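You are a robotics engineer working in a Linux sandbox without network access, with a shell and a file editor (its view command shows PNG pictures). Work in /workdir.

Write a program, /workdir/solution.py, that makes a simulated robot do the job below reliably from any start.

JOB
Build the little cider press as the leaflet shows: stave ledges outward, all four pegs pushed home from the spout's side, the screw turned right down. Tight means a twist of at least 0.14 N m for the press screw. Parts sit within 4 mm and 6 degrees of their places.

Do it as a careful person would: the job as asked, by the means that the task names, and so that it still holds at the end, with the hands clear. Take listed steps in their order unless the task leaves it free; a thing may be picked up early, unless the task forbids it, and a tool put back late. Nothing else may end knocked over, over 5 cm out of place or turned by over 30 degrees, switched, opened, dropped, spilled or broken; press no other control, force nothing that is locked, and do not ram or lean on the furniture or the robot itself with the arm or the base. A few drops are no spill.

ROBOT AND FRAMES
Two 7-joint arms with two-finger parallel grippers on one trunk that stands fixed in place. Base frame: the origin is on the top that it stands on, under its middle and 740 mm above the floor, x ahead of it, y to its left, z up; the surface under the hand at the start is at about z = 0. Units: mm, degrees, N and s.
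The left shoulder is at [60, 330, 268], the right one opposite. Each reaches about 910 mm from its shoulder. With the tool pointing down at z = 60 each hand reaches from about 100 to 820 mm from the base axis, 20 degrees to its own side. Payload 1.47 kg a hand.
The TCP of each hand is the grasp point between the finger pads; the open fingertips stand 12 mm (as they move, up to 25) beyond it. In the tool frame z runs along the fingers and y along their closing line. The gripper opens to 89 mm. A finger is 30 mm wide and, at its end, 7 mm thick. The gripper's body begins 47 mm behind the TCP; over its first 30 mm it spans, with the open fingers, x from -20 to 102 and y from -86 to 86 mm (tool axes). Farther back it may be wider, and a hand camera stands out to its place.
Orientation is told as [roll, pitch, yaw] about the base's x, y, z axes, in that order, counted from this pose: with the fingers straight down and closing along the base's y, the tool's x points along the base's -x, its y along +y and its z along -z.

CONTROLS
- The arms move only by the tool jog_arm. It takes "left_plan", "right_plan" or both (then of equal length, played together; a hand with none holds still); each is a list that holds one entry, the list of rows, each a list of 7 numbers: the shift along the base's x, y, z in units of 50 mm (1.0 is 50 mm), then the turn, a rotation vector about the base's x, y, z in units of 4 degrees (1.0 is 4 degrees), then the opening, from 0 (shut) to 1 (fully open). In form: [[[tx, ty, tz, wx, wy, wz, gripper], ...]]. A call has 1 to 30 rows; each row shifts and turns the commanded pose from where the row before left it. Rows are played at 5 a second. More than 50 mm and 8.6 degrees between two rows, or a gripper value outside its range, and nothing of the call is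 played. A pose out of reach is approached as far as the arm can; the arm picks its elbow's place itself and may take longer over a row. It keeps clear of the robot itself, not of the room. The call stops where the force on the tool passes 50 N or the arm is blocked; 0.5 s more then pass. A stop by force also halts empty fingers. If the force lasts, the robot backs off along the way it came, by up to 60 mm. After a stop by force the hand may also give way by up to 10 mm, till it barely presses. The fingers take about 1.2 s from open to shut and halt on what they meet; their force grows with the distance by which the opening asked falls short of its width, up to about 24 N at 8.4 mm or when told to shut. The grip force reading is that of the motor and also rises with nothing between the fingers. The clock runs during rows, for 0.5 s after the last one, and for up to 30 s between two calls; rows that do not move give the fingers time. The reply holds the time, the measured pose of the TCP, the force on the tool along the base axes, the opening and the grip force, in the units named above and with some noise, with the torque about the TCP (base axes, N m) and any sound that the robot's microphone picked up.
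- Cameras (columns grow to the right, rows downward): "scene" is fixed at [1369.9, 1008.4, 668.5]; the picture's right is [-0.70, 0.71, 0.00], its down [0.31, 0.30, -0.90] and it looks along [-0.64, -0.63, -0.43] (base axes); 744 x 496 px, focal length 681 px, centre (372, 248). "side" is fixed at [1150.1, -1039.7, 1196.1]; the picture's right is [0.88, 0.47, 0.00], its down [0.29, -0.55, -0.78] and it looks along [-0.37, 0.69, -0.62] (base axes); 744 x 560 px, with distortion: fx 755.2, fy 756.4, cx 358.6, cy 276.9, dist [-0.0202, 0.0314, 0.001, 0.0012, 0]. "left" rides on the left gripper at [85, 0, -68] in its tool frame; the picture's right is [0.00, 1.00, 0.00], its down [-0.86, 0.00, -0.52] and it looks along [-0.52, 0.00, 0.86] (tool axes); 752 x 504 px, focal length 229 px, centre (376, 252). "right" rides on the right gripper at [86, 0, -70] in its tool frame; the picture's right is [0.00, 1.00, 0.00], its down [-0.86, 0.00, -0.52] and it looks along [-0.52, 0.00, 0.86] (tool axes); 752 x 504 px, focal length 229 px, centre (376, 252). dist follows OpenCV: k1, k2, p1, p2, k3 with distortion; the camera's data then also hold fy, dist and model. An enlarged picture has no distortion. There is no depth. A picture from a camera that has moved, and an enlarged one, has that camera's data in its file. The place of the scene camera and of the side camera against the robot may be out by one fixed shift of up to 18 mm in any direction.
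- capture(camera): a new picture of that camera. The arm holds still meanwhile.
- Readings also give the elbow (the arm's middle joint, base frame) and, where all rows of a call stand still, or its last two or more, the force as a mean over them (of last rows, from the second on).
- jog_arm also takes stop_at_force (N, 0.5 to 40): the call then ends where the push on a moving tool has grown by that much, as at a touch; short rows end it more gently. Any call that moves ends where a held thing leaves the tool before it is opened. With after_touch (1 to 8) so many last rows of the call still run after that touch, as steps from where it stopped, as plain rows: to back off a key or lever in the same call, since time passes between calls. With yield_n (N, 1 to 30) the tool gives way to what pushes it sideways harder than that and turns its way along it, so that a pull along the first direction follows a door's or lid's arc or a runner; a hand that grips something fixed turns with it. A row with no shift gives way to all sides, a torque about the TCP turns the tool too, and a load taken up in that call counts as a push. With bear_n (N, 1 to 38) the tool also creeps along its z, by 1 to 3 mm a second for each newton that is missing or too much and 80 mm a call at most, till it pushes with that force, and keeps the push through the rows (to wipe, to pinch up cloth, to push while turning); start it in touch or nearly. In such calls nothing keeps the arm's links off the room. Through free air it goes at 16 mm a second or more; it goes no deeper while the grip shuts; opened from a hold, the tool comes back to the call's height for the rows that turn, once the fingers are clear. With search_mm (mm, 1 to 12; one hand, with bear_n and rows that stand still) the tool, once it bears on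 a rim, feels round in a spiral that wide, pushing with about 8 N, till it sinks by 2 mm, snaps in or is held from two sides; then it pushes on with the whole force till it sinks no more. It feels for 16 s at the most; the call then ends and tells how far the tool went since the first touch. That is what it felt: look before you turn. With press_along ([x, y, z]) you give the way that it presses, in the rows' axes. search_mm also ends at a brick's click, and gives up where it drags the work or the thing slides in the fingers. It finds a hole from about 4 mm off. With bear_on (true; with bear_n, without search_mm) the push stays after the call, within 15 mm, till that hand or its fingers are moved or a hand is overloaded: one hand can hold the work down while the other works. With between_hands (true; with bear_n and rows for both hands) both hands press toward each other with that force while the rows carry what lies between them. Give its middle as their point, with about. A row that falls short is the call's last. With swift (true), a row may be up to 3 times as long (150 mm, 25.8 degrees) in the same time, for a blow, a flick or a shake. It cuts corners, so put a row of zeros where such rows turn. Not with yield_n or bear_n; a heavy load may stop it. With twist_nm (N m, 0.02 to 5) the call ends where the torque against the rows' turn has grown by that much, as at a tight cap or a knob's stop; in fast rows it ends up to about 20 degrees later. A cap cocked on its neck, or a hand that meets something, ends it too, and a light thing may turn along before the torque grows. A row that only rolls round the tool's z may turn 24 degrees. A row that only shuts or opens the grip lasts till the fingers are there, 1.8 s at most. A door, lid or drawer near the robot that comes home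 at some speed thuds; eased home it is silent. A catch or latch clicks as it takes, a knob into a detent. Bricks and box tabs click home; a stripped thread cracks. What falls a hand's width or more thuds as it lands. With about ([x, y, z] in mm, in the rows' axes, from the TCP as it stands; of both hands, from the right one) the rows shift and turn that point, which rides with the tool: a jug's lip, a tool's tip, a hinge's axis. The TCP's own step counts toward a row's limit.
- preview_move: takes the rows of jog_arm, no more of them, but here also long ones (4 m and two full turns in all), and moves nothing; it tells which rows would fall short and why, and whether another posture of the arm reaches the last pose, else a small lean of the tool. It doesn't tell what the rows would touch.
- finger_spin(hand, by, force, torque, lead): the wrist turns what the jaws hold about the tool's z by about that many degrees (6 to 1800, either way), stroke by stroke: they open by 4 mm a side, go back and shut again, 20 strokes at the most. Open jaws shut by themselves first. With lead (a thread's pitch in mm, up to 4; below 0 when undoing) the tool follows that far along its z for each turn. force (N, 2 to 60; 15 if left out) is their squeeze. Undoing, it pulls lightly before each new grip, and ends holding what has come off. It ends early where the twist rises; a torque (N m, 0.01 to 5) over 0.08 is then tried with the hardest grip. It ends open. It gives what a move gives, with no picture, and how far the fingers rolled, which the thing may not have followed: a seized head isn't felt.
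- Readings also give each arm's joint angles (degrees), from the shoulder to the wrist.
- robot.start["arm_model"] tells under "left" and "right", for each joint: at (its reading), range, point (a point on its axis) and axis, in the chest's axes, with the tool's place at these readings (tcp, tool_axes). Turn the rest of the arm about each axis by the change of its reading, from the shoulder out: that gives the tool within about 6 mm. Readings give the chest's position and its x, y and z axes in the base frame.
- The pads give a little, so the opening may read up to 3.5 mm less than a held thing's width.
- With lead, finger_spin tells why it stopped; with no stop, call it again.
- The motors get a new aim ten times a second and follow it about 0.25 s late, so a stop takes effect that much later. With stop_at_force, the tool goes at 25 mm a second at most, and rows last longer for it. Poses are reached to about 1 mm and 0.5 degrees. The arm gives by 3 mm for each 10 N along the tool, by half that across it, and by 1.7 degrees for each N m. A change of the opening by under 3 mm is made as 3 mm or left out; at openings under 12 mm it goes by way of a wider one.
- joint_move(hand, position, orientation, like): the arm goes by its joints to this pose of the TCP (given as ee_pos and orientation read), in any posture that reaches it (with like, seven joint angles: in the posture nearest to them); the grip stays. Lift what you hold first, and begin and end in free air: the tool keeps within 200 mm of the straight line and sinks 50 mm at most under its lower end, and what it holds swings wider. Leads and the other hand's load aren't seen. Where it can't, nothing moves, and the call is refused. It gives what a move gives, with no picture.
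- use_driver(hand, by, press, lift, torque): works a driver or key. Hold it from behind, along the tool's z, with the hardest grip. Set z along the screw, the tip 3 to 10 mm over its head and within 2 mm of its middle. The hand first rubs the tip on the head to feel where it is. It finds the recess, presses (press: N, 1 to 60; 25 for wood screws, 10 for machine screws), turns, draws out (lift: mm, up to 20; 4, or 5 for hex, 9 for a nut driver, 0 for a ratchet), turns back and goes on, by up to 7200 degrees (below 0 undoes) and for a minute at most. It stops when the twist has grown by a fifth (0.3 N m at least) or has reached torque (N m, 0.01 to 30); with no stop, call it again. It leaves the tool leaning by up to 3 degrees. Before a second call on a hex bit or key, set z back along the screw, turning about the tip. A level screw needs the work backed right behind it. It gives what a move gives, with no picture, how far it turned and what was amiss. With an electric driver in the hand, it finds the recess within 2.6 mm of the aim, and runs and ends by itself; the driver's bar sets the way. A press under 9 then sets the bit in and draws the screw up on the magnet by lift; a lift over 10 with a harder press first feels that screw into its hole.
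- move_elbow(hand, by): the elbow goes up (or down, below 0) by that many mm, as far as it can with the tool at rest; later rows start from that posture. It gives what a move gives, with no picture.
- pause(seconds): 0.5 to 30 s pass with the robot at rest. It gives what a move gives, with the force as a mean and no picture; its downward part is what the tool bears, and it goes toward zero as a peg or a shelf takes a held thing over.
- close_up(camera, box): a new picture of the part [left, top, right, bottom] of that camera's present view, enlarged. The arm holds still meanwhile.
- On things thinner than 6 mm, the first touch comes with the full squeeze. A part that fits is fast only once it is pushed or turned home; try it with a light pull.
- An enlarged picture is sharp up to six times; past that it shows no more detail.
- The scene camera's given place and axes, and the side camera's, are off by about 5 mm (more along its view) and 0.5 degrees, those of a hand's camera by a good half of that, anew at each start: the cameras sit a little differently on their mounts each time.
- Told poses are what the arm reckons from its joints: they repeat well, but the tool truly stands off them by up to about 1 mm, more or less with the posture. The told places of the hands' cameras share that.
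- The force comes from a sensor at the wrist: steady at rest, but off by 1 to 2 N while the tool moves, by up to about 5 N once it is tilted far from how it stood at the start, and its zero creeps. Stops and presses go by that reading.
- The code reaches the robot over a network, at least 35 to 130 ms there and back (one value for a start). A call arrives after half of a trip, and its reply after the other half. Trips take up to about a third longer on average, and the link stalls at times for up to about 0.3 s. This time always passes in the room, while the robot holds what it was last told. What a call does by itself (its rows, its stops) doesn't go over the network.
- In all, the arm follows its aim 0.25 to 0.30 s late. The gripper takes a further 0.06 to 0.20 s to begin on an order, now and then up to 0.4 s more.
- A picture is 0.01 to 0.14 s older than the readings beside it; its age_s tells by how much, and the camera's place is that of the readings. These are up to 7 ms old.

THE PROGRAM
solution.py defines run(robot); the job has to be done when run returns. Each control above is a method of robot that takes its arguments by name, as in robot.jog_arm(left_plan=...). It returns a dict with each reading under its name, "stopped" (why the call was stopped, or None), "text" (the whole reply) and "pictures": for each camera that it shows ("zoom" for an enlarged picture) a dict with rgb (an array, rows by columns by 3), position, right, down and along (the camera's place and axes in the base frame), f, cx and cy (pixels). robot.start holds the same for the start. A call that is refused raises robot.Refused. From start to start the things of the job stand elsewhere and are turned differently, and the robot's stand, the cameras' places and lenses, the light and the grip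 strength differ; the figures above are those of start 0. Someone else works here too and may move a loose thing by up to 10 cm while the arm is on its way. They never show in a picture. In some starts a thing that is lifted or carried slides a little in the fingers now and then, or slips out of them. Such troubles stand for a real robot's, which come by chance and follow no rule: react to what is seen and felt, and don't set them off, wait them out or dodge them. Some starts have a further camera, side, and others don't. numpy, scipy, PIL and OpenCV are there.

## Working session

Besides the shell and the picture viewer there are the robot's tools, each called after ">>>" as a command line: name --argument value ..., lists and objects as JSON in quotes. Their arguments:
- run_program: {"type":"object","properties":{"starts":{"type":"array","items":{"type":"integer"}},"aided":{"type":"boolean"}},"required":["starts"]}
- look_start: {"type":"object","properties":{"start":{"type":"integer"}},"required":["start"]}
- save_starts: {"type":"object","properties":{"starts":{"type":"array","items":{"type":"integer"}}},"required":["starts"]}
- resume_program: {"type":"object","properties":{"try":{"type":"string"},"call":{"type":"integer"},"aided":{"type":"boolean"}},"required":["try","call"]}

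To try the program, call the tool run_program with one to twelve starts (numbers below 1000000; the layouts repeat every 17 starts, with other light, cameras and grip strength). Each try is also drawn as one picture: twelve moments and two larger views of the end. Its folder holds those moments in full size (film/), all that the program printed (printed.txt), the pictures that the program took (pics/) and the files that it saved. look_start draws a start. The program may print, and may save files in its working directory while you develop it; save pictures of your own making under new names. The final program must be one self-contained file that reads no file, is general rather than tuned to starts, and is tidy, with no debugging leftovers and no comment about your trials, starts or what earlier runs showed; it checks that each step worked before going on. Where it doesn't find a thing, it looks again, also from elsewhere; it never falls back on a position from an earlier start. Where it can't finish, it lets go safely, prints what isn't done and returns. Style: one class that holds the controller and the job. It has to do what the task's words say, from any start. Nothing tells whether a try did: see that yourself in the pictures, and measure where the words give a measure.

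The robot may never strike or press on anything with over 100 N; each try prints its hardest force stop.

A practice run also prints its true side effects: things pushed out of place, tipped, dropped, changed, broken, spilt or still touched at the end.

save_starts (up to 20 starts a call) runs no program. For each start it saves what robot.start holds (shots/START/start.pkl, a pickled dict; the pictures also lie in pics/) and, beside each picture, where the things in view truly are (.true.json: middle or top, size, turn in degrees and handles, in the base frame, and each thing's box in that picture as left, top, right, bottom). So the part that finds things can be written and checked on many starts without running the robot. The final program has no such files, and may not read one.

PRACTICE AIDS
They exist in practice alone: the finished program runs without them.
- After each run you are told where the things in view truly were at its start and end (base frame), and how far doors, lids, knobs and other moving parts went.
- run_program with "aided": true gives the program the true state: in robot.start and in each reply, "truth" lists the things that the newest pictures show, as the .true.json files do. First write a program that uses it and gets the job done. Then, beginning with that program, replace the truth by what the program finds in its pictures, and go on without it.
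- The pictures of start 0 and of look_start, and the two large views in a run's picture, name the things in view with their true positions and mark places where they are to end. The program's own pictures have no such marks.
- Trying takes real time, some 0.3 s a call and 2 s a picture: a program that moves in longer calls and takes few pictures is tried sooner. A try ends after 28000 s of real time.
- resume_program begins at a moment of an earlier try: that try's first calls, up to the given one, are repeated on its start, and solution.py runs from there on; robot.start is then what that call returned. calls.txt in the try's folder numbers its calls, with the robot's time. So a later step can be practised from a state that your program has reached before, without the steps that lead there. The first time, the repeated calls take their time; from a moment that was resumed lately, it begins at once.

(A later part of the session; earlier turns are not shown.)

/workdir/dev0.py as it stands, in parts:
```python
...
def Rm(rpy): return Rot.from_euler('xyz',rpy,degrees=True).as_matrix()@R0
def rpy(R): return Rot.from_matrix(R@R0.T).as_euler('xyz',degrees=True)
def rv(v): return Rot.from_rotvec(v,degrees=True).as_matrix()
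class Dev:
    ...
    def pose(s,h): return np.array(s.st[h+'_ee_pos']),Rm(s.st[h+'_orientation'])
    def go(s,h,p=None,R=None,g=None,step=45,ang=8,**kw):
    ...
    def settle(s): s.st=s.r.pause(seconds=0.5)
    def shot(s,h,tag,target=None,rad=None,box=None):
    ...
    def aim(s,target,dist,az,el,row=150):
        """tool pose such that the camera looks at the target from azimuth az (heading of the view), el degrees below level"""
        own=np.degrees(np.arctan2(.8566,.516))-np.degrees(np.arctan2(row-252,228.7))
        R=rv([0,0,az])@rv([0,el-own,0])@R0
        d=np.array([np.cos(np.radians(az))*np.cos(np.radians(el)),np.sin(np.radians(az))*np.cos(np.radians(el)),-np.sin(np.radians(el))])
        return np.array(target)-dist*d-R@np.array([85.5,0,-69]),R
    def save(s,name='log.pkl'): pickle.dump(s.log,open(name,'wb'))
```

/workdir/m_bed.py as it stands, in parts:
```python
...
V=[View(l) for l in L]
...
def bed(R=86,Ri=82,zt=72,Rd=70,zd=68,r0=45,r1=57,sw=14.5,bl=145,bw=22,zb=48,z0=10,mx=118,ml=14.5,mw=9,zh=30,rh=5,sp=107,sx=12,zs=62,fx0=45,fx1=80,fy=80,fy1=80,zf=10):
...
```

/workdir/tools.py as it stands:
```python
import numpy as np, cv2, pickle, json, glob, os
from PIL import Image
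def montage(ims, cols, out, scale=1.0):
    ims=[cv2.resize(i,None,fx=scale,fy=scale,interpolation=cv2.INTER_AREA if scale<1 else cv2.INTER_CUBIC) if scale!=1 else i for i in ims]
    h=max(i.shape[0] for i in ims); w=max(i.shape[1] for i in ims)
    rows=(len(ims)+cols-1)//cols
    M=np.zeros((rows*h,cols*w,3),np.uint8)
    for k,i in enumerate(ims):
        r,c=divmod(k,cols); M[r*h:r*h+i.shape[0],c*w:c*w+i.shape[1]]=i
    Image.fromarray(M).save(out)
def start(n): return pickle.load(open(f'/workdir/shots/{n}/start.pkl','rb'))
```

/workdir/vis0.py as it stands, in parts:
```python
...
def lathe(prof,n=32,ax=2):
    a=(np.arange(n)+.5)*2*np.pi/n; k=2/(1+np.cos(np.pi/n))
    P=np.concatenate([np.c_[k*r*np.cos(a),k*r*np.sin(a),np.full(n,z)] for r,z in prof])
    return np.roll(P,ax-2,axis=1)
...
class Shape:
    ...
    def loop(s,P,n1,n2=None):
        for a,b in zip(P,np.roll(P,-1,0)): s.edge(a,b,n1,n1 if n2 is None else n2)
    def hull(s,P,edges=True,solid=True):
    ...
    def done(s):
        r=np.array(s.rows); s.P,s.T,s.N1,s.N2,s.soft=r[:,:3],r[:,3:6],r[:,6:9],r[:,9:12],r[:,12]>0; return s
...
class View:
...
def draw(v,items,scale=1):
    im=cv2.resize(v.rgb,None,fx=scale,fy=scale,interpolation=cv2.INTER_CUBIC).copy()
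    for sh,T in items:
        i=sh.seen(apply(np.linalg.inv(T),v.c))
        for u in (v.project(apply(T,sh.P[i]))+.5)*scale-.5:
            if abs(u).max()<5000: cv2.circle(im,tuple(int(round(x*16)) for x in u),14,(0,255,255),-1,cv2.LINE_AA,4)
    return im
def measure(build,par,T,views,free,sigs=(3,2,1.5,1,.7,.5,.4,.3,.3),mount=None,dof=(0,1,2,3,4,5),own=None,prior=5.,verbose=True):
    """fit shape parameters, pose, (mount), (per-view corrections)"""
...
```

View /workdir/tmp/m1.png

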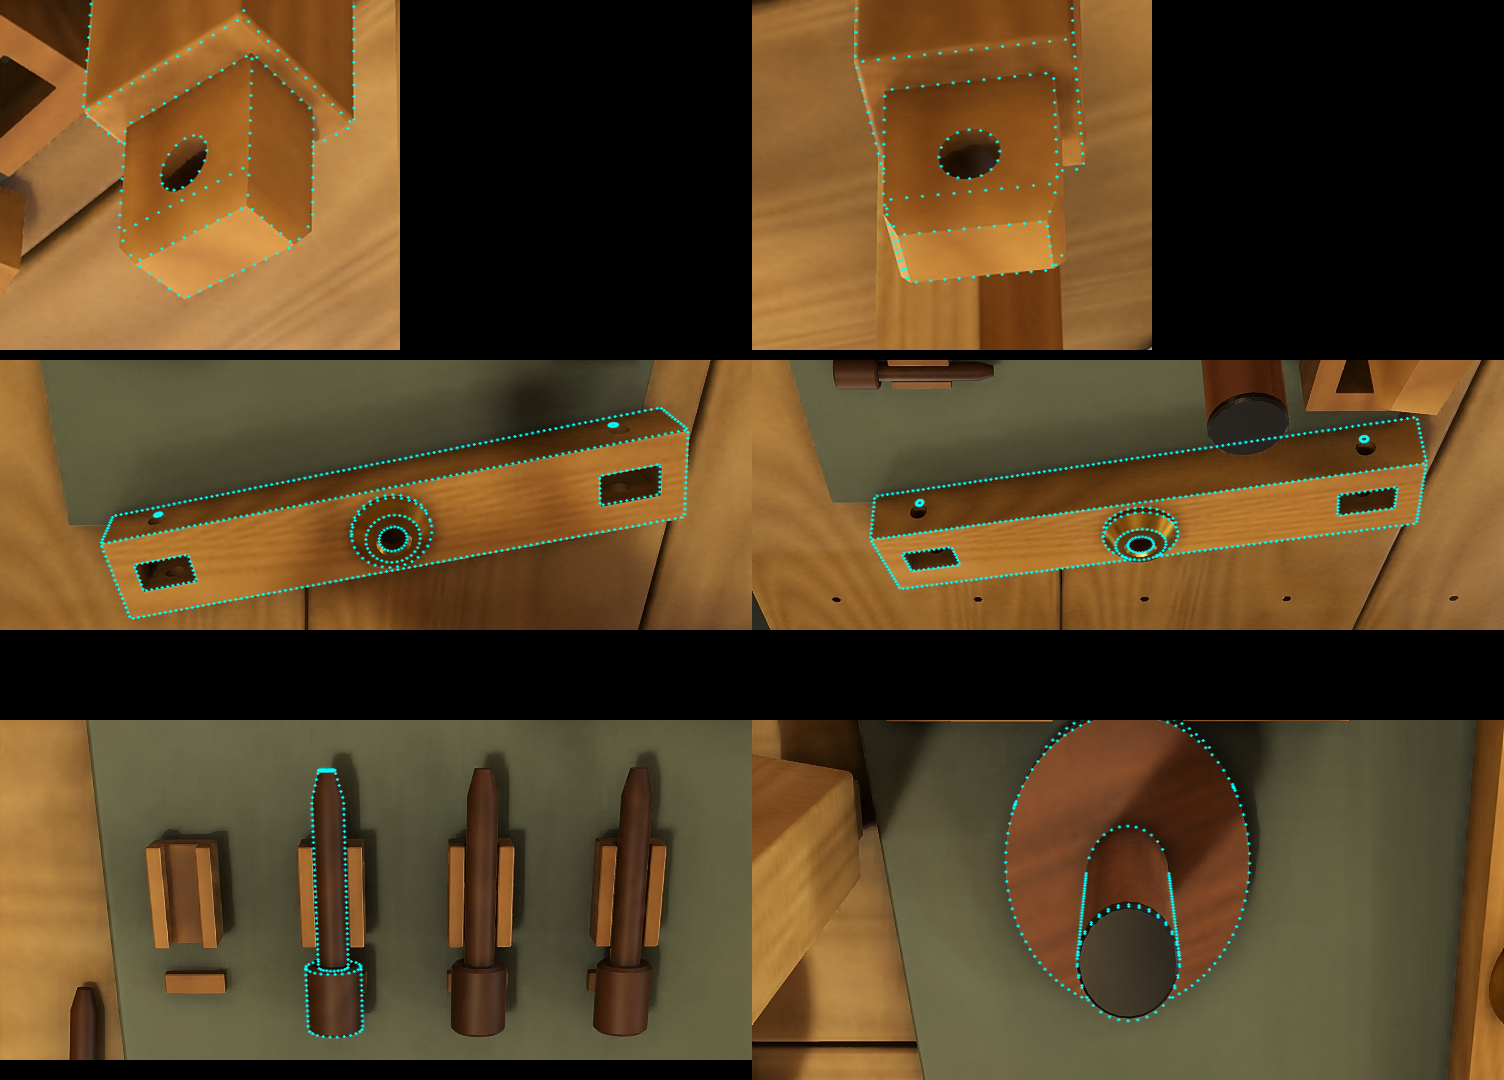

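```bash
cd /workdir
cat > dev1.py <<'E'
from dev0 import *
def frame(p=(0,0,0),R=np.eye(3)):
    T=np.eye(4); T[:3,:3]=R; T[:3,3]=p; return T
class Dev1(Dev):
    def fk(s,h,q):
        m=s.r.start['arm_model'][h]; T=frame(s.r.start['chest position']); P=[];A=[]
        for a,p,d in zip(m['axis'],m['point'],np.array(q)-m['at']):
            a=np.array(a)/np.linalg.norm(a); p=np.array(p); P.append(T[:3,:3]@p+T[:3,3]); A.append(T[:3,:3]@a)
            R=cv2.Rodrigues(a*np.radians(d))[0]; T=T@frame(p-R@p,R)
        return T@frame(m['tcp'],np.array(m['tool_axes']).T),np.array(P),np.array(A)
    def ik(s,h,p,R):
        m=s.r.start['arm_model'][h]; lo,hi=np.array(m['range']).T; best=None
        sg=1 if h=='right' else -1
        az=np.degrees(np.arctan2(p[1]-m['point'][0][1],p[0]-60))
        for j7 in(-120,0,120):
            q=np.array([sg*az,10,0,90,0,80,j7],float)
            for it in range(60):
                T,P,A=s.fk(h,q); e=np.r_[(p-T[:3,3])/300,cv2.Rodrigues(R@T[:3,:3].T)[0].ravel()]
                J=np.c_[np.cross(A,T[:3,3]-P)/300,A].T; Ji=J.T@np.linalg.inv(J@J.T+1e-4*np.eye(6))
                g=-np.radians(q)*[0,0,.3,0,.1,0,.0]
                d=np.degrees(Ji@e+(np.eye(7)-Ji@J)@g*(it<45)); q=np.clip(q+d*min(1,25/abs(d).max()),lo+6,hi-6)
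            if np.linalg.norm(e)<2e-3:
                c=np.abs(q-s.st[h+'_joint angles']).sum()+2*abs(q[2])+abs(q[4])
                if best is None or c<best[0]: best=(c,q)
        return None if best is None else best[1]
    def jm(s,h,p,R):
        p=np.array(p,float); q=s.ik(h,p,R)
        if q is None: print('no ik',p); return False
        t=s.st['clock']
        try: s.st=s.r.joint_move(hand=h,position=list(map(float,p)),orientation=list(map(float,rpy(R))),like=list(map(float,q)))
        except s.r.Refused as e: print('refused',e); return False
        a,B=s.pose(h)
        print('jm',h,(a-p).round(1),Rot.from_matrix(B@R.T).as_rotvec(degrees=True).round(2),(s.st[h+'_joint angles']-q).round(0),q.round(),round(s.st['clock']-t,1),s.st['stopped'])
        return True
    def row(s,h,d=(0,0,0),w=(0,0,0),g=None,n=1,still=0,**kw):
        if g is not None: s.grip[h]=g
        rows=[[*(np.array(d)/n/50),*(np.array(w)/n/4),s.grip[h]]]*n+[[0]*6+[s.grip[h]]]*still
        s.st=s.r.jog_arm(**{h+'_plan':[[list(map(float,x)) for x in rows]]},**kw)
    def show(s,h,tag=''):
        t=s.st; print(tag,t['clock'],t[h+'_ee_pos'],t[h+'_orientation'],'F',t.get(h+'_mean force',t[h+'_ft_force']),t[h+'_ft_torque'],'gap',t[h+'_finger_gap'],t[h+'_grasp_force'],t['stopped'],[l for l in t['text'].split('\n') if not l.startswith(('left_','right_','clock','chest','left joints','right joints'))])
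import cv2
E
cat > solution.py <<'E'
import sys; sys.path.insert(0,'/workdir')
from dev1 import *
def run(robot):
    d=Dev1(robot); h='right'
    d.jm('left',[400,380,380],Rm([0,0,180]))
    d.jm(h,[450,-150,360],Rm([0,0,-90]))
    d.show(h)
    for v in [(0,0,0),(0,0,0),(.3,0,0),(.3,0,0),(.3,0,0),(0,.5,0),(0,-.5,0),(0,0,-1),(0,0,-10),(0,0,0),(0,0,-10),(0,0,10),(-1,0,0),(0,0,0)]:
        d.row(h,v); d.show(h,str(v))
    for w in [(0,0,.2),(0,0,.2),(.2,0,0),(0,.2,0)]:
        d.row(h,w=w); d.show(h,'w'+str(w))
    def view(tag,T,dist,az,el,shots,row=150):
        p,R=d.aim(T,dist,az,el,row)
        if d.jm(h,p,R):
            d.settle()
            for t,r in shots: d.shot(h,f'{tag}_{az}_{el}',t,r)
    for az,el,dist in[(90,88,300),(90,50,330),(140,55,330),(180,50,330),(180,85,300),(250,60,330)]:
        view('st',[500,-150,50],dist,az,el,[([500,-130,40],170),([434,-188,18],80),([430,-65,70],60),([543,-232,60],60),([493,227,50],130)])
    for g in (1,.6,.3,.15,0):
        d.row(h,g=g); d.show(h,'g'); d.shot(h,'fing',box=[180,230,572,493])
    d.row(h,g=.35)
    # stave at 615,-231
    R=Rm([0,0,91]); d.jm(h,[615,-231,220],R); d.go(h,[615,-231,130],R); d.go(h,[615,-231,117],R,step=10);print(d.go(h,[615,-231,117],R)); d.show(h)
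    d.shot(h,'pre',box=[226,150,526,400])
    d.row(h,g=0); d.show(h,'shut'); d.settle(); d.show(h); d.shot(h,'shut',box=[226,150,526,400])
    d.go(h,[615,-231,150],R,step=10); d.settle(); d.show(h,'lift'); d.go(h,[615,-231,260],R); d.settle(); d.show(h,'lift');d.shot(h,'held',box=[226,150,526,400])
    d.shot('scene','sh',[615,-231,200],70); d.shot('side','sh',[615,-231,200],70)
    d.shot('scene','sh',[615,-231,160],25)
    d.go(h,R=Rm([0,0,140])); d.settle(); d.shot('scene','sh',[615,-231,200],70); d.shot('scene','sh',[615,-231,160],25)
    d.save()
E
```

```text
(no output)
```

>>> run_program --starts '[16]'

```text
start 16: the program ran to its end; ended at 63 s after 86 calls; force stops 0; side effects: fp stave0 is still touched; picture: runs/005_start16/film.png
truly, at the start (base frame, mm): press bed middle [493.0, 216.0, 36.0], turned 2.0 degrees; basket stave middle [615.0, -231.0, 58.0], turned 1.0 degrees; basket stave middle [614.0, -181.0, 58.0], turned 1.0 degrees; basket stave middle [614.0, -131.0, 58.0], turned 1.0 degrees; basket stave middle [613.0, -81.0, 58.0], turned 1.0 degrees; basket stave middle [613.0, -31.0, 58.0], turned 1.0 degrees; basket stave middle [543.0, -232.0, 58.0], turned 1.0 degrees; basket stave middle [542.0, -182.0, 58.0], turned 1.0 degrees; basket stave middle [542.0, -132.0, 58.0], turned 1.0 degrees; basket stave middle [541.0, -82.0, 58.0], turned 1.0 degrees; basket stave middle [541.0, -32.0, 58.0], turned 1.0 degrees; iron hoop middle [434.0, -188.0, 18.0], turned 91.0 degrees; pressing plate middle [447.0, 461.0, 62.0], turned 108.0 degrees; oak upright middle [429.0, 350.0, 101.0], turned 82.0 degrees; oak upright middle [321.0, 382.0, 101.0], turned -62.0 degrees; dark peg middle [648.0, 355.0,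 6.0], turned -105.0 degrees
truly, at the end (base frame, mm): press bed middle [493.0, 216.0, 36.0], turned 2.0 degrees; basket stave middle [616.0, -230.0, 201.0], turned 50.0 degrees; basket stave middle [614.0, -181.0, 58.0], turned 1.0 degrees; basket stave middle [614.0, -131.0, 58.0], turned 1.0 degrees; basket stave middle [613.0, -81.0, 58.0], turned 1.0 degrees; basket stave middle [613.0, -31.0, 58.0], turned 1.0 degrees; basket stave middle [543.0, -232.0, 58.0], turned 1.0 degrees; basket stave middle [542.0, -182.0, 58.0], turned 1.0 degrees; basket stave middle [542.0, -132.0, 58.0], turned 1.0 degrees; basket stave middle [541.0, -82.0, 58.0], turned 1.0 degrees; basket stave middle [541.0, -32.0, 58.0], turned 1.0 degrees; iron hoop middle [434.0, -188.0, 18.0], turned 91.0 degrees; pressing plate middle [447.0, 461.0, 62.0], turned 108.0 degrees; oak upright middle [429.0, 350.0, 101.0], turned 82.0 degrees; oak upright middle [321.0, 382.0, 101.0], turned -62.0 degrees; dark peg middle [648.0, 355.0, 6.0], turned -105.0 degrees
, 0.1, -90.1] F [-0.01, -0.08, 0.0] [0.03, -0.03, 0.0] gap 88.9 0.1 None []
w(0, 0, 0.2) 17.4 [449.9, -150.4, 349.1] [0.0, 0.1, -90.1] F [-0.1, 0.0, 0.0] [0.01, -0.01, 0.0] gap 88.9 0.1 None []
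w(0, 0, 0.2) 18.1 [449.8, -150.4, 349.1] [0.0, 0.1, -89.6] F [0.0, 0.2, 0.1] [-0.03, 0.0, 0.0] gap 88.9 0.0 None []
w(0.2, 0, 0) 18.9 [449.9, -150.4, 349.1] [0.0, 0.1, -89.6] F [-0.1, 0.1, 0.0] [-0.01, -0.02, -0.01] gap 88.9 0.1 None []
w(0, 0.2, 0) 19.7 [449.9, -150.4, 349.1] [0.0, 0.1, -89.6] F [0.0, 0.1, -0.1] [-0.02, -0.01, 0.0] gap 88.9 0.0 None []
jm right [-0.1  0.5  0.4] [0.03 0.1  0.09] [-0.  0.  0. -0.  0.  0. -0.] [ 32.   8.  -0. 100.  -4.  75. 123.] 4.5 None
jm right [-0.2 -0.4 -0.1] [ 0.13 -0.25  0.24] [ 0. -0. -1.  0.  0. -0. -0.] [ -5.  -6.  -1. 117.  34.  75.  73.] 2.1 None
jm right [ 0.1  0.5 -0.2] [ 0.15 -0.09  0.01] [-2.  0.  3.  0. -1. -0.  1.] [  3.  25.   2.  72.  19. 102.  46.] 2.0 None
no ik [ 602.83885237 -150.          291.44124464]
jm right [ 0.2 -0.2  0.1] [ 0.2   0.13 -0.09] [-0.  0.  0. -0.  0.  0. -0.] [ 26. -12.   0. 122.  -1.  68.  26.] 2.2 None
jm right [-0.3  0.1 -0.2] [-0.15 -0.04  0.34] [-1. -0.  2.  0. -1.  0.  0.] [ 35.  25.  -2.  71. -13. 103. -37.] 2.4 None
g 39.2 [520.1, -94.4, 305.4] [0.2, -23.1, -109.9] F [-0.09, 0.07, -0.22] [0.02, -0.01, -0.01] gap 88.9 0.1 None []
g 40.6 [520.1, -94.4, 305.4] [0.2, -23.1, -109.9] F [-0.1, 0.08, -0.22] [-0.03, 0.01, -0.01] gap 52.8 0.1 None []
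g 42.0 [520.1, -94.4, 305.4] [0.2, -23.1, -109.9] F [-0.09, 0.11, -0.23] [-0.04, -0.03, 0.01] gap 27.0 0.0 None []
g 43.3 [520.1, -94.4, 305.4] [0.2, -23.1, -109.9] F [-0.06, 0.11, -0.17] [-0.03, -0.01, -0.01] gap 12.9 0.1 None []
g 44.5 [520.1, -94.4, 305.4] [0.2, -23.1, -109.9] F [-0.08, 0.08, -0.17] [-0.03, -0.03, 0.01] gap 0.0 21.1 None []
jm right [ 0.1  0.1 -0.3] [-0.1  0.2 -0. ] [ 2.  0. -2. -0.  1.  0. -0.] [10. 18.  0. 95.  0. 67. 99.] 3.5 None
(array([-0.5, -0.2,  0.3]), array([ 0.2, -0.3, -0.4]))
 52.3 [614.5, -231.2, 117.3] [-0.3, -0.2, 90.6] F [0.0, 0.1, 0.2] [-0.01, -0.01, 0.0] gap 30.8 0.1 None []
shut 53.7 [614.5, -231.2, 117.2] [-0.3, -0.2, 90.6] F [0.04, 0.14, 0.15] [0.0, 0.01, 0.0] gap 7.2 25.9 None []
 54.8 [614.5, -231.1, 117.2] [-0.3, -0.2, 90.6] F [0.01, 0.11, 0.11] [0.0, -0.01, 0.0] gap 7.2 26.0 None []
lift 57.2 [614.9, -231.5, 149.2] [0.1, 0.1, 91.1] F [0.02, 0.12, -0.27] [-0.01, 0.01, 0.0] gap 7.2 25.9 None []
lift 59.6 [615.0, -230.3, 260.1] [0.1, 0.1, 91.1] F [0.1, -0.22, -0.24] [0.04, 0.02, -0.01] gap 7.2 26.2 None []
```

```bash
cd /workdir; cut -c1-200 runs/005_start16/printed.txt
```

```text
/workdir/dev1.py:21: RuntimeWarning: divide by zero encountered in scalar divide
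  d=np.degrees(Ji@e+(np.eye(7)-Ji@J)@g*(it<45)); q=np.clip(q+d*min(1,25/abs(d).max()),lo+6,hi-6)
jm left [-0.1  0.4  0.5] [-0.   0.1  0.2] [ 0.  0. -0. -0. -0.  0.  0.] [ -8. -25.  -0. 116.   0.  89.  -8.] 3.5 None
jm right [-0.1  0.1 -0.3] [ 0.1 -0.  -0.2] [-5. -0.  5.  0.  1. -0. -0.] [ 25.  -9.  -0. 105.  -0.  84. -65.] 2.3 None
 5.8 [449.9, -149.9, 359.7] [0.0, 0.1, -90.2] F [-0.3, 0.2, 0.0] [-0.03, -0.04, 0.0] gap 88.9 0.1 None []
(0, 0, 0) 6.6 [450.2, -150.2, 359.9] [0.0, 0.1, -90.1] F [-0.17, 0.0, -0.03] [0.01, -0.02, 0.0] gap 88.9 0.1 None []
(0, 0, 0) 7.3 [450.2, -150.1, 359.9] [0.0, 0.1, -90.1] F [-0.14, 0.01, -0.01] [0.01, -0.04, 0.0] gap 88.9 0.0 None []
(0.3, 0, 0) 8.1 [450.2, -150.1, 359.9] [0.0, 0.1, -90.1] F [-0.1, 0.0, -0.1] [0.0, -0.01, 0.0] gap 88.9 0.0 None []
(0.3, 0, 0) 8.9 [451.0, -149.6, 359.9] [0.0, 0.1, -90.1] F [0.1, 0.0, 0.0] [0.01, 0.01, -0.01] gap 88.9 0.0 None []
(0.3, 0, 0) 9.7 [450.9, -149.7, 359.9] [0.0, 0.1, -90.1] F [-0.1, -0.2, -0.1] [0.02, -0.03, -0.01] gap 88.9 0.0 None []
(0, 0.5, 0) 10.4 [450.9, -149.7, 359.9] [0.0, 0.1, -90.1] F [0.1, -0.1, -0.2] [0.02, 0.01, 0.0] gap 88.9 0.0 None []
(0, -0.5, 0) 11.2 [450.9, -149.7, 359.9] [0.0, 0.1, -90.1] F [0.0, -0.1, -0.1] [0.01, 0.0, 0.0] gap 88.9 0.1 None []
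(0, 0, -1) 12.0 [450.9, -149.9, 358.7] [0.0, 0.1, -90.1] F [-0.1, -0.1, 0.1] [0.01, -0.02, 0.0] gap 88.9 0.0 None []
(0, 0, -10) 12.7 [450.7, -149.7, 348.9] [0.0, 0.1, -90.1] F [-0.2, -0.1, 0.3] [0.0, -0.02, 0.0] gap 88.9 0.0 None []
(0, 0, 0) 13.5 [450.7, -149.8, 349.1] [0.0, 0.1, -90.1] F [-0.22, -0.05, 0.18] [0.01, -0.03, 0.0] gap 88.9 0.1 None []
(0, 0, -10) 14.3 [451.0, -149.6, 339.1] [0.0, 0.1, -90.1] F [-0.4, 0.1, 0.2] [-0.01, -0.05, 0.0] gap 88.9 0.0 None []
(0, 0, 10) 15.1 [450.7, -149.7, 349.0] [0.0, 0.1, -90.1] F [-0.1, -0.1, -0.1] [0.01, -0.01, 0.0] gap 88.9 0.0 None []
(-1, 0, 0) 15.8 [449.9, -150.5, 349.2] [0.0, 0.1, -90.1] F [-0.1, 0.0, 0.0] [0.0, -0.01, 0.0] gap 88.9 0.0 None []
(0, 0, 0) 16.6 [449.9, -150.4, 349.1] [0.0, 0.1, -90.1] F [-0.01, -0.08, 0.0] [0.03, -0.03, 0.0] gap 88.9 0.1 None []
w(0, 0, 0.2) 17.4 [449.9, -150.4, 349.1] [0.0, 0.1, -90.1] F [-0.1, 0.0, 0.0] [0.01, -0.01, 0.0] gap 88.9 0.1 None []
w(0, 0, 0.2) 18.1 [449.8, -150.4, 349.1] [0.0, 0.1, -89.6] F [0.0, 0.2, 0.1] [-0.03, 0.0, 0.0] gap 88.9 0.0 None []
w(0.2, 0, 0) 18.9 [449.9, -150.4, 349.1] [0.0, 0.1, -89.6] F [-0.1, 0.1, 0.0] [-0.01, -0.02, -0.01] gap 88.9 0.1 None []
w(0, 0.2, 0) 19.7 [449.9, -150.4, 349.1] [0.0, 0.1, -89.6] F [0.0, 0.1, -0.1] [-0.02, -0.01, 0.0] gap 88.9 0.0 None []
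jm right [-0.1  0.5  0.4] [0.03 0.1  0.09] [-0.  0.  0. -0.  0.  0. -0.] [ 32.   8.  -0. 100.  -4.  75. 123.] 4.5 None
jm right [-0.2 -0.4 -0.1] [ 0.13 -0.25  0.24] [ 0. -0. -1.  0.  0. -0. -0.] [ -5.  -6.  -1. 117.  34.  75.  73.] 2.1 None
jm right [ 0.1  0.5 -0.2] [ 0.15 -0.09  0.01] [-2.  0.  3.  0. -1. -0.  1.] [  3.  25.   2.  72.  19. 102.  46.] 2.0 None
no ik [ 602.83885237 -150.          291.44124464]
jm right [ 0.2 -0.2  0.1] [ 0.2   0.13 -0.09] [-0.  0.  0. -0.  0.  0. -0.] [ 26. -12.   0. 122.  -1.  68.  26.] 2.2 None
jm right [-0.3  0.1 -0.2] [-0.15 -0.04  0.34] [-1. -0.  2.  0. -1.  0.  0.] [ 35.  25.  -2.  71. -13. 103. -37.] 2.4 None
g 39.2 [520.1, -94.4, 305.4] [0.2, -23.1, -109.9] F [-0.09, 0.07, -0.22] [0.02, -0.01, -0.01] gap 88.9 0.1 None []
g 40.6 [520.1, -94.4, 305.4] [0.2, -23.1, -109.9] F [-0.1, 0.08, -0.22] [-0.03, 0.01, -0.01] gap 52.8 0.1 None []
g 42.0 [520.1, -94.4, 305.4] [0.2, -23.1, -109.9] F [-0.09, 0.11, -0.23] [-0.04, -0.03, 0.01] gap 27.0 0.0 None []
g 43.3 [520.1, -94.4, 305.4] [0.2, -23.1, -109.9] F [-0.06, 0.11, -0.17] [-0.03, -0.01, -0.01] gap 12.9 0.1 None []
g 44.5 [520.1, -94.4, 305.4] [0.2, -23.1, -109.9] F [-0.08, 0.08, -0.17] [-0.03, -0.03, 0.01] gap 0.0 21.1 None []
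jm right [ 0.1  0.1 -0.3] [-0.1  0.2 -0. ] [ 2.  0. -2. -0.  1.  0. -0.] [10. 18.  0. 95.  0. 67. 99.] 3.5 None
(array([-0.5, -0.2,  0.3]), array([ 0.2, -0.3, -0.4]))
 52.3 [614.5, -231.2, 117.3] [-0.3, -0.2, 90.6] F [0.0, 0.1, 0.2] [-0.01, -0.01, 0.0] gap 30.8 0.1 None []
shut 53.7 [614.5, -231.2, 117.2] [-0.3, -0.2, 90.6] F [0.04, 0.14, 0.15] [0.0, 0.01, 0.0] gap 7.2 25.9 None []
 54.8 [614.5, -231.1, 117.2] [-0.3, -0.2, 90.6] F [0.01, 0.11, 0.11] [0.0, -0.01, 0.0] gap 7.2 26.0 None []
lift 57.2 [614.9, -231.5, 149.2] [0.1, 0.1, 91.1] F [0.02, 0.12, -0.27] [-0.01, 0.01, 0.0] gap 7.2 25.9 None []
lift 59.6 [615.0, -230.3, 260.1] [0.1, 0.1, 91.1] F [0.1, -0.22, -0.24] [0.04, 0.02, -0.01] gap 7.2 26.2 None []
```

```bash
cd /workdir
python3 - <<'E'
from tools import *
L=pickle.load(open('runs/005_start16/log.pkl','rb'))
print([(i,l['tag'],round(l['f'])) for i,l in enumerate(L)][20:])
montage([L[i]['rgb'] for i in (26,30,32,33,35,37)],2,'tmp/m1.png')
E
```

```text
[(20, 'st_250_60', 382), (21, 'st_250_60', 1077), (22, 'st_250_60', 823), (23, 'st_250_60', 1372), (24, 'st_250_60', 229), (25, 'fing', 438), (26, 'fing', 438), (27, 'fing', 438), (28, 'fing', 438), (29, 'fing', 438), (30, 'pre', 461), (31, 'shut', 461), (32, 'held', 461), (33, 'sh', 2083), (34, 'sh', 3729), (35, 'sh', 5973), (36, 'sh', 2083), (37, 'sh', 5973)]
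```

View /workdir/tmp/m1.png

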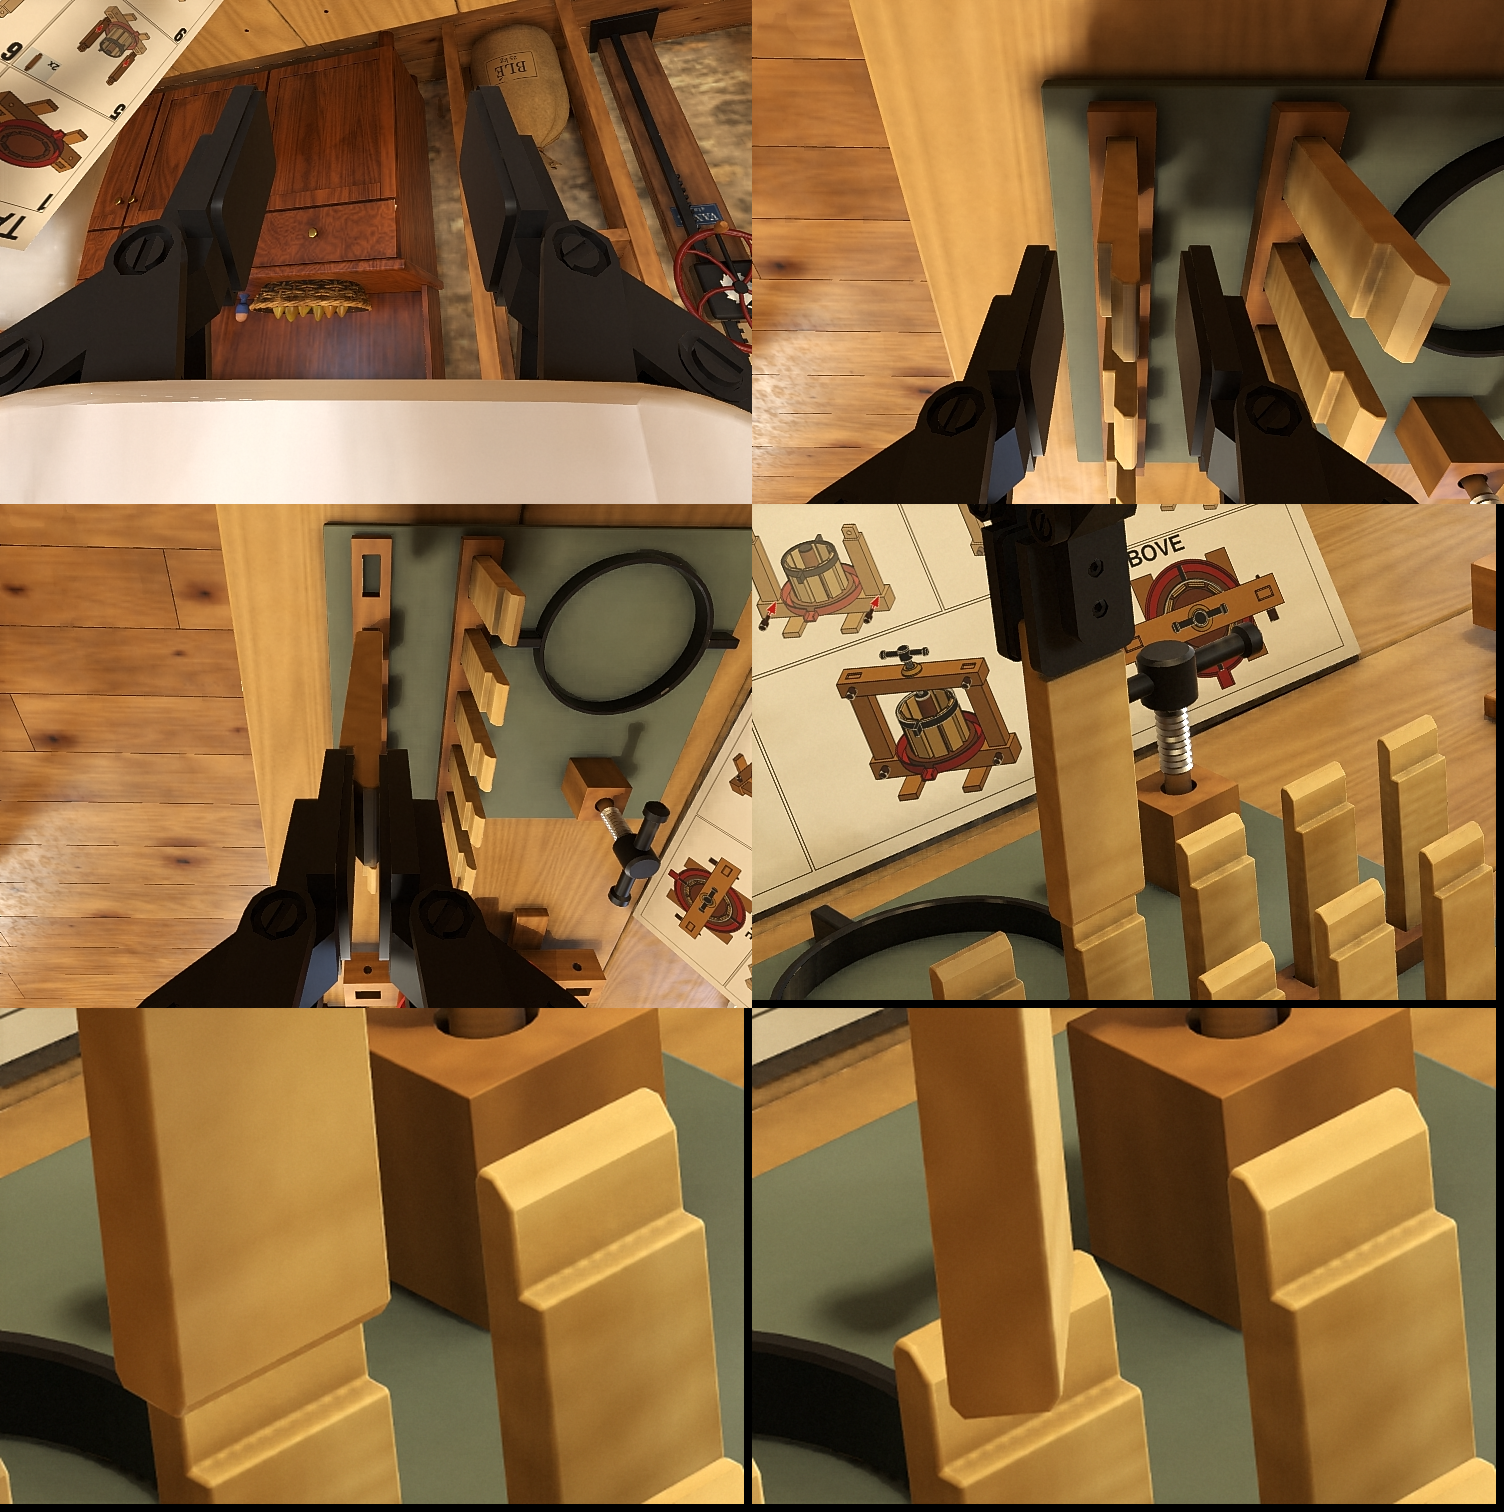

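```bash
cd /workdir; cat > m5.py <<'E'
from tools import *; from vis0 import *
from m_bed import bed,Z
import inspect
def defaults(f): return {k:v.default for k,v in inspect.signature(f).parameters.items()}
L=pickle.load(open('runs/005_start16/log.pkl','rb')); V=[View(l) for l in L]
bp,BT,_=pickle.load(open('tmp/bedfit2.pkl','rb')); BT=frame([493.6,226.9,0],rv([0,0,2.5]))
def ext(prof,w): return np.array([[x,y,z] for x,z in prof for y in(-w,w)],float)
def stave(t=5.5,w=13.3,zl=80,t2=2.5,zc=91,t3=-2,H=96,fc=1.5,fz=3):
    s=Shape(2); s.hull(ext([(-t+fc,0),(t-fc,0),(t,fz),(t,zl),(-t,zl),(-t,fz)],w)); s.hull(ext([(-t,zl),(t2,zl),(t2,zc),(t3,H),(-t,H)],w)); return s.done()
def hoop(R=59,Ri=55,h=16,l=82,lw=4,lh=16,zi=0.):
    s=Shape(3); s.hull(lathe([(R,0),(R,h)],64),solid=False); s.rows=[r for r in s.rows if r[2]>.1]
    s.loop(lathe([(Ri,h)],64),Z)
    for g in(-1,1): s.hull(box(-lw,lw,g*R,g*l,0,lh))
    return s.done()
def screw(rh=12,h0=-22,c=2,rb=5.5,zb=-11,lb=34,rk=8,lk=44,ck=3,rk2=4.5,rt=6.5,zt=-58):
    s=Shape(2); s.hull(lathe([(rh,h0),(rh,-c),(rh-c,0)]))
    for g in(-1,1):
        s.hull(lathe([(rb,g*rh),(rb,g*lb)],24,0)+[0,0,zb]); s.hull(lathe([(rk,g*lb),(rk,g*(lk-ck)),(rk2,g*lk)],24,0)+[0,0,zb])
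    s.hull(lathe([(rt,zt),(rt,h0)],24))
    return s.done()
if __name__=='__main__':
    m=np.zeros(6); W=[V[i] for i in(4,9,14,19,24)]
    for s_ in ((4,3,2,1.5,1),(1,.7,.5,.3)):
        _,T=measure(lambda:bed(**bp),{},BT,W,[],mount=m,dof=(),sigs=s_)
    for v in V[:33]: v.set(m)
    par=defaults(stave); T=frame([542.7,-232,10],rv([0,0,.6])); W=[V[i] for i in(3,8,13,18,23,30)]
    par,T=measure(stave,par,T,W,[],dof=(0,1,2,5),sigs=(2,1.5,1))
    par,T=measure(stave,par,T,W,['t','w','zl','t2','zc','t3'],dof=(0,1,2,5),sigs=(1.5,1,.7,.5,.3,.3),prior=1)
    ims=[draw(V[i],[(stave(**par),T)])[100:400,150:600] for i in(13,23)]
    par=defaults(hoop); T=frame([434,-188,10],rv([0,0,91])); W=[V[i] for i in(1,6,11,16,21)]
    par,T=measure(hoop,par,T,W,['R','Ri','l','lw','lh'],dof=(0,1,2,5),sigs=(2,1.5,1,.7,.5,.3),prior=1)
    ims+=[draw(V[i],[(hoop(**par),T)])[80:420,150:600] for i in(11,)]
    par=defaults(screw); T=frame([430,-65,105],rv([0,0,91]))
    ims+=[draw(V[i],[(screw(**par),T)])[60:400,150:600] for i in(2,7,17)]
    montage(ims,3,'tmp/m1.png'); pickle.dump(m,open('tmp/m_right16.pkl','wb'))
E
python3 m5.py
```

```text
{}
pose [493.6 226.9   0. ] [0.  0.  2.5] med 0.385 inl 0.69
mount [ 1.085  1.125  1.642 -0.101  0.206 -0.069]
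{}
pose [493.6 226.9   0. ] [0.  0.  2.5] med 0.224 inl 0.72
mount [ 0.275  1.157  2.122 -0.109  0.302 -0.088]
{}
pose [ 543.16 -231.83   10.54] [0.   0.   0.83] med 0.42 inl 0.94
{'t': 5.47, 'w': 13.53, 'zl': 79.35, 't2': 2.04, 'zc': 90.99, 't3': -2.74}
pose [ 543.48 -232.16   10.64] [0.   0.   1.28] med 0.196 inl 0.65
{'R': 58.26, 'Ri': 55.52, 'l': 82.38, 'lw': 3.79, 'lh': 16.04}
pose [ 433.81 -187.84    9.22] [ 0.    0.   90.91] med 0.259 inl 0.7
```

View /workdir/tmp/m1.png

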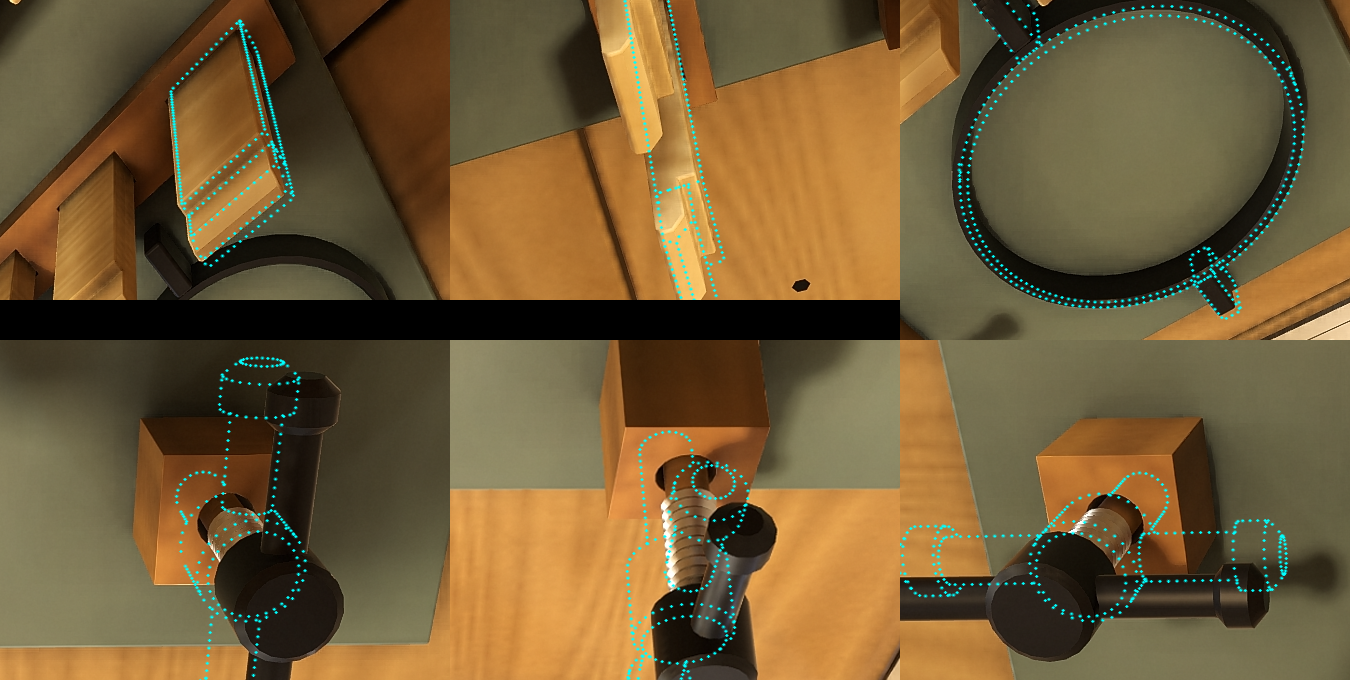

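```bash
cd /workdir; cat > m6.py <<'E'
from m5 import *
m=pickle.load(open('tmp/m_right16.pkl','rb'))
for v in V[:33]: v.set(m)
c=tri((V[2],(297+150,607-340+60)),(V[17],(1040-900+150,615-340+60))); print(c)
par=defaults(screw); T=frame(c,rv([0,0,91])); W=[V[i] for i in(2,7,12,17,22)]
par,T=measure(screw,par,T,W,list(par),sigs=(2,1.5,1,.7,.5,.3,.3),prior=1)
ims=[draw(V[i],[(screw(**par),T)])[60:460,150:600] for i in(7,12)]
# fingers, in the tool frame
def tip(g): return 55*np.cos(np.arcsin((g/2-9)/55))-29.9
def fingers(g=50,w=15,t=7,l1=12,dz=0,t2=13,w2=10,l2=35,pl=37,pt=2):
    s=Shape(1.5); z=tip(g)+dz
    for q in(-1,1):
        s.hull(box(-w,w,q*g/2,q*(g/2+t),z-pl,z)); s.hull(box(-w2,w2,q*(g/2+t),q*(g/2+t2),z-l2,z-l1))
    return s.done()
for i in (25,26,28,30):
    v=V[i]; im=draw(v,[(fingers(v.l['gap']),frame(v.l['p'],v.l['R']))]); im=(255*(im/255.)**.55).astype(np.uint8)
    ims.append({25:im[60:300,20:300],26:im[60:300,110:390],28:im[30:270,240:520],30:im[220:460,200:480]}[i]); ims[-1]=cv2.resize(ims[-1],None,fx=1.6,fy=1.6,interpolation=cv2.INTER_CUBIC)
montage(ims,3,'tmp/m1.png')
E
python3 m6.py
```

```text
[412.35570524 -47.73480046  85.38858479]
{'rh': 12.19, 'h0': -22.1, 'c': 1.45, 'rb': 5.36, 'zb': -10.57, 'lb': 34.1, 'rk': 7.44, 'lk': 44.08, 'ck': 2.43, 'rk2': 4.29, 'rt': 6.59, 'zt': -58.06}
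pose [412.43 -47.14  85.67] [-0.71  0.56 90.77] med 0.209 inl 0.49
```

View /workdir/tmp/m1.png

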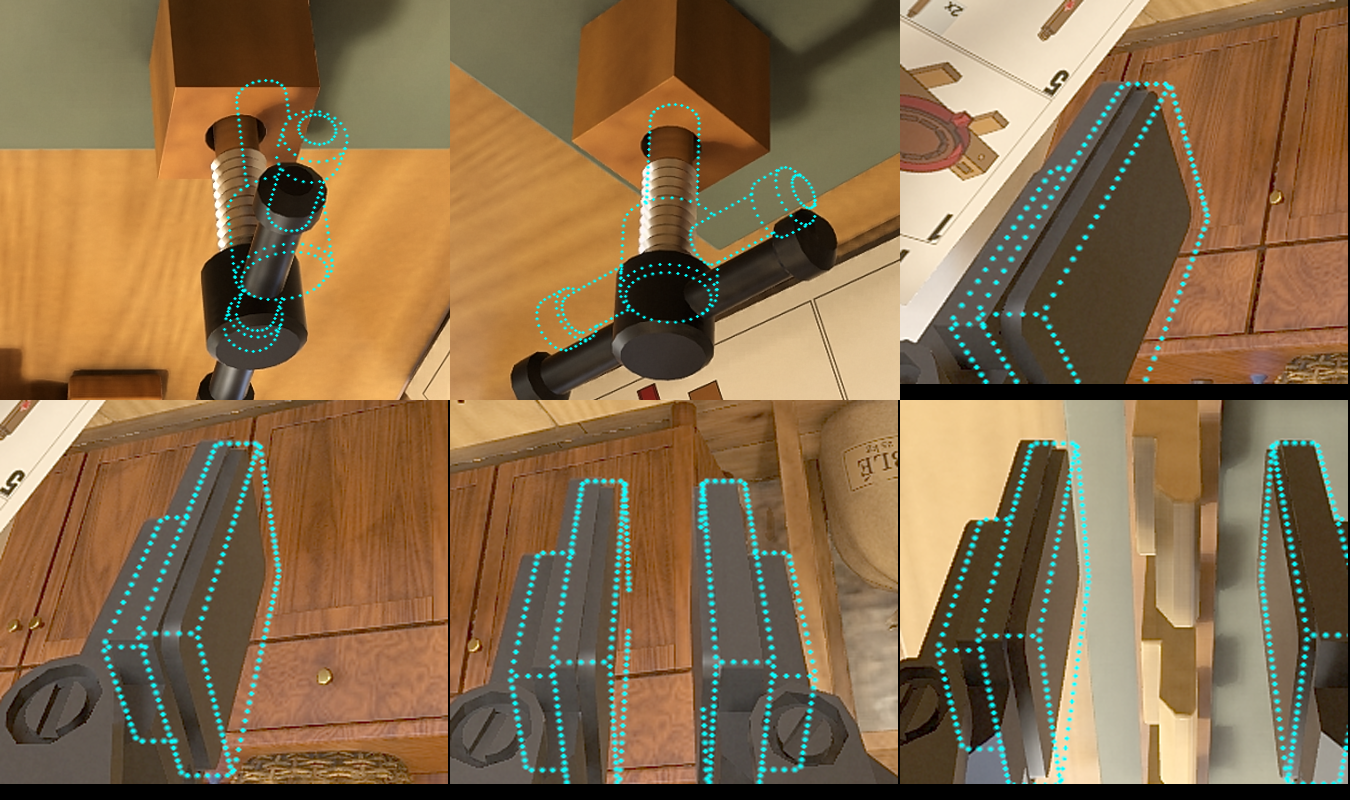

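```bash
cd /workdir; cat > m7.py <<'E'
from m5 import *
m=pickle.load(open('tmp/m_right16.pkl','rb'))
for v in V[:33]: v.set(m)
c=tri((V[7],(413,403)),(V[12],(361,415)),(V[2],(447,327))); print(c)
par=defaults(screw); T=frame(c,rv([0,0,91])); W=[V[i] for i in(2,7,12,17,22)]
par,T=measure(screw,par,T,W,list(par),sigs=(2,1.5,1,.7,.5,.3,.3),prior=1)
ims=[draw(V[i],[(screw(**par),T)])[60:460,150:600] for i in(7,12,17)]
montage(ims,3,'tmp/m1.png')
print('block',tri((V[7],(175+150,87+60)),(V[12],(674-450+150,75+60))),tri((V[7],(319+150,87+60)),(V[12],(770-450+150,150+60))))
E
python3 m7.py
```

```text
[422.81302288 -58.78794962 113.16167211]
{'rh': 11.94, 'h0': -22.01, 'c': 1.99, 'rb': 5.1, 'zb': -11.07, 'lb': 34.32, 'rk': 7.42, 'lk': 44.01, 'ck': 3.24, 'rk2': 5.36, 'rt': 5.74, 'zt': -57.9}
pose [423.94 -58.42 114.19] [ 0.31  0.28 90.91] med 0.186 inl 0.65
block [441.67071423 -74.71318551  48.72160872] [406.0091886  -75.1937305   48.68631526]
```

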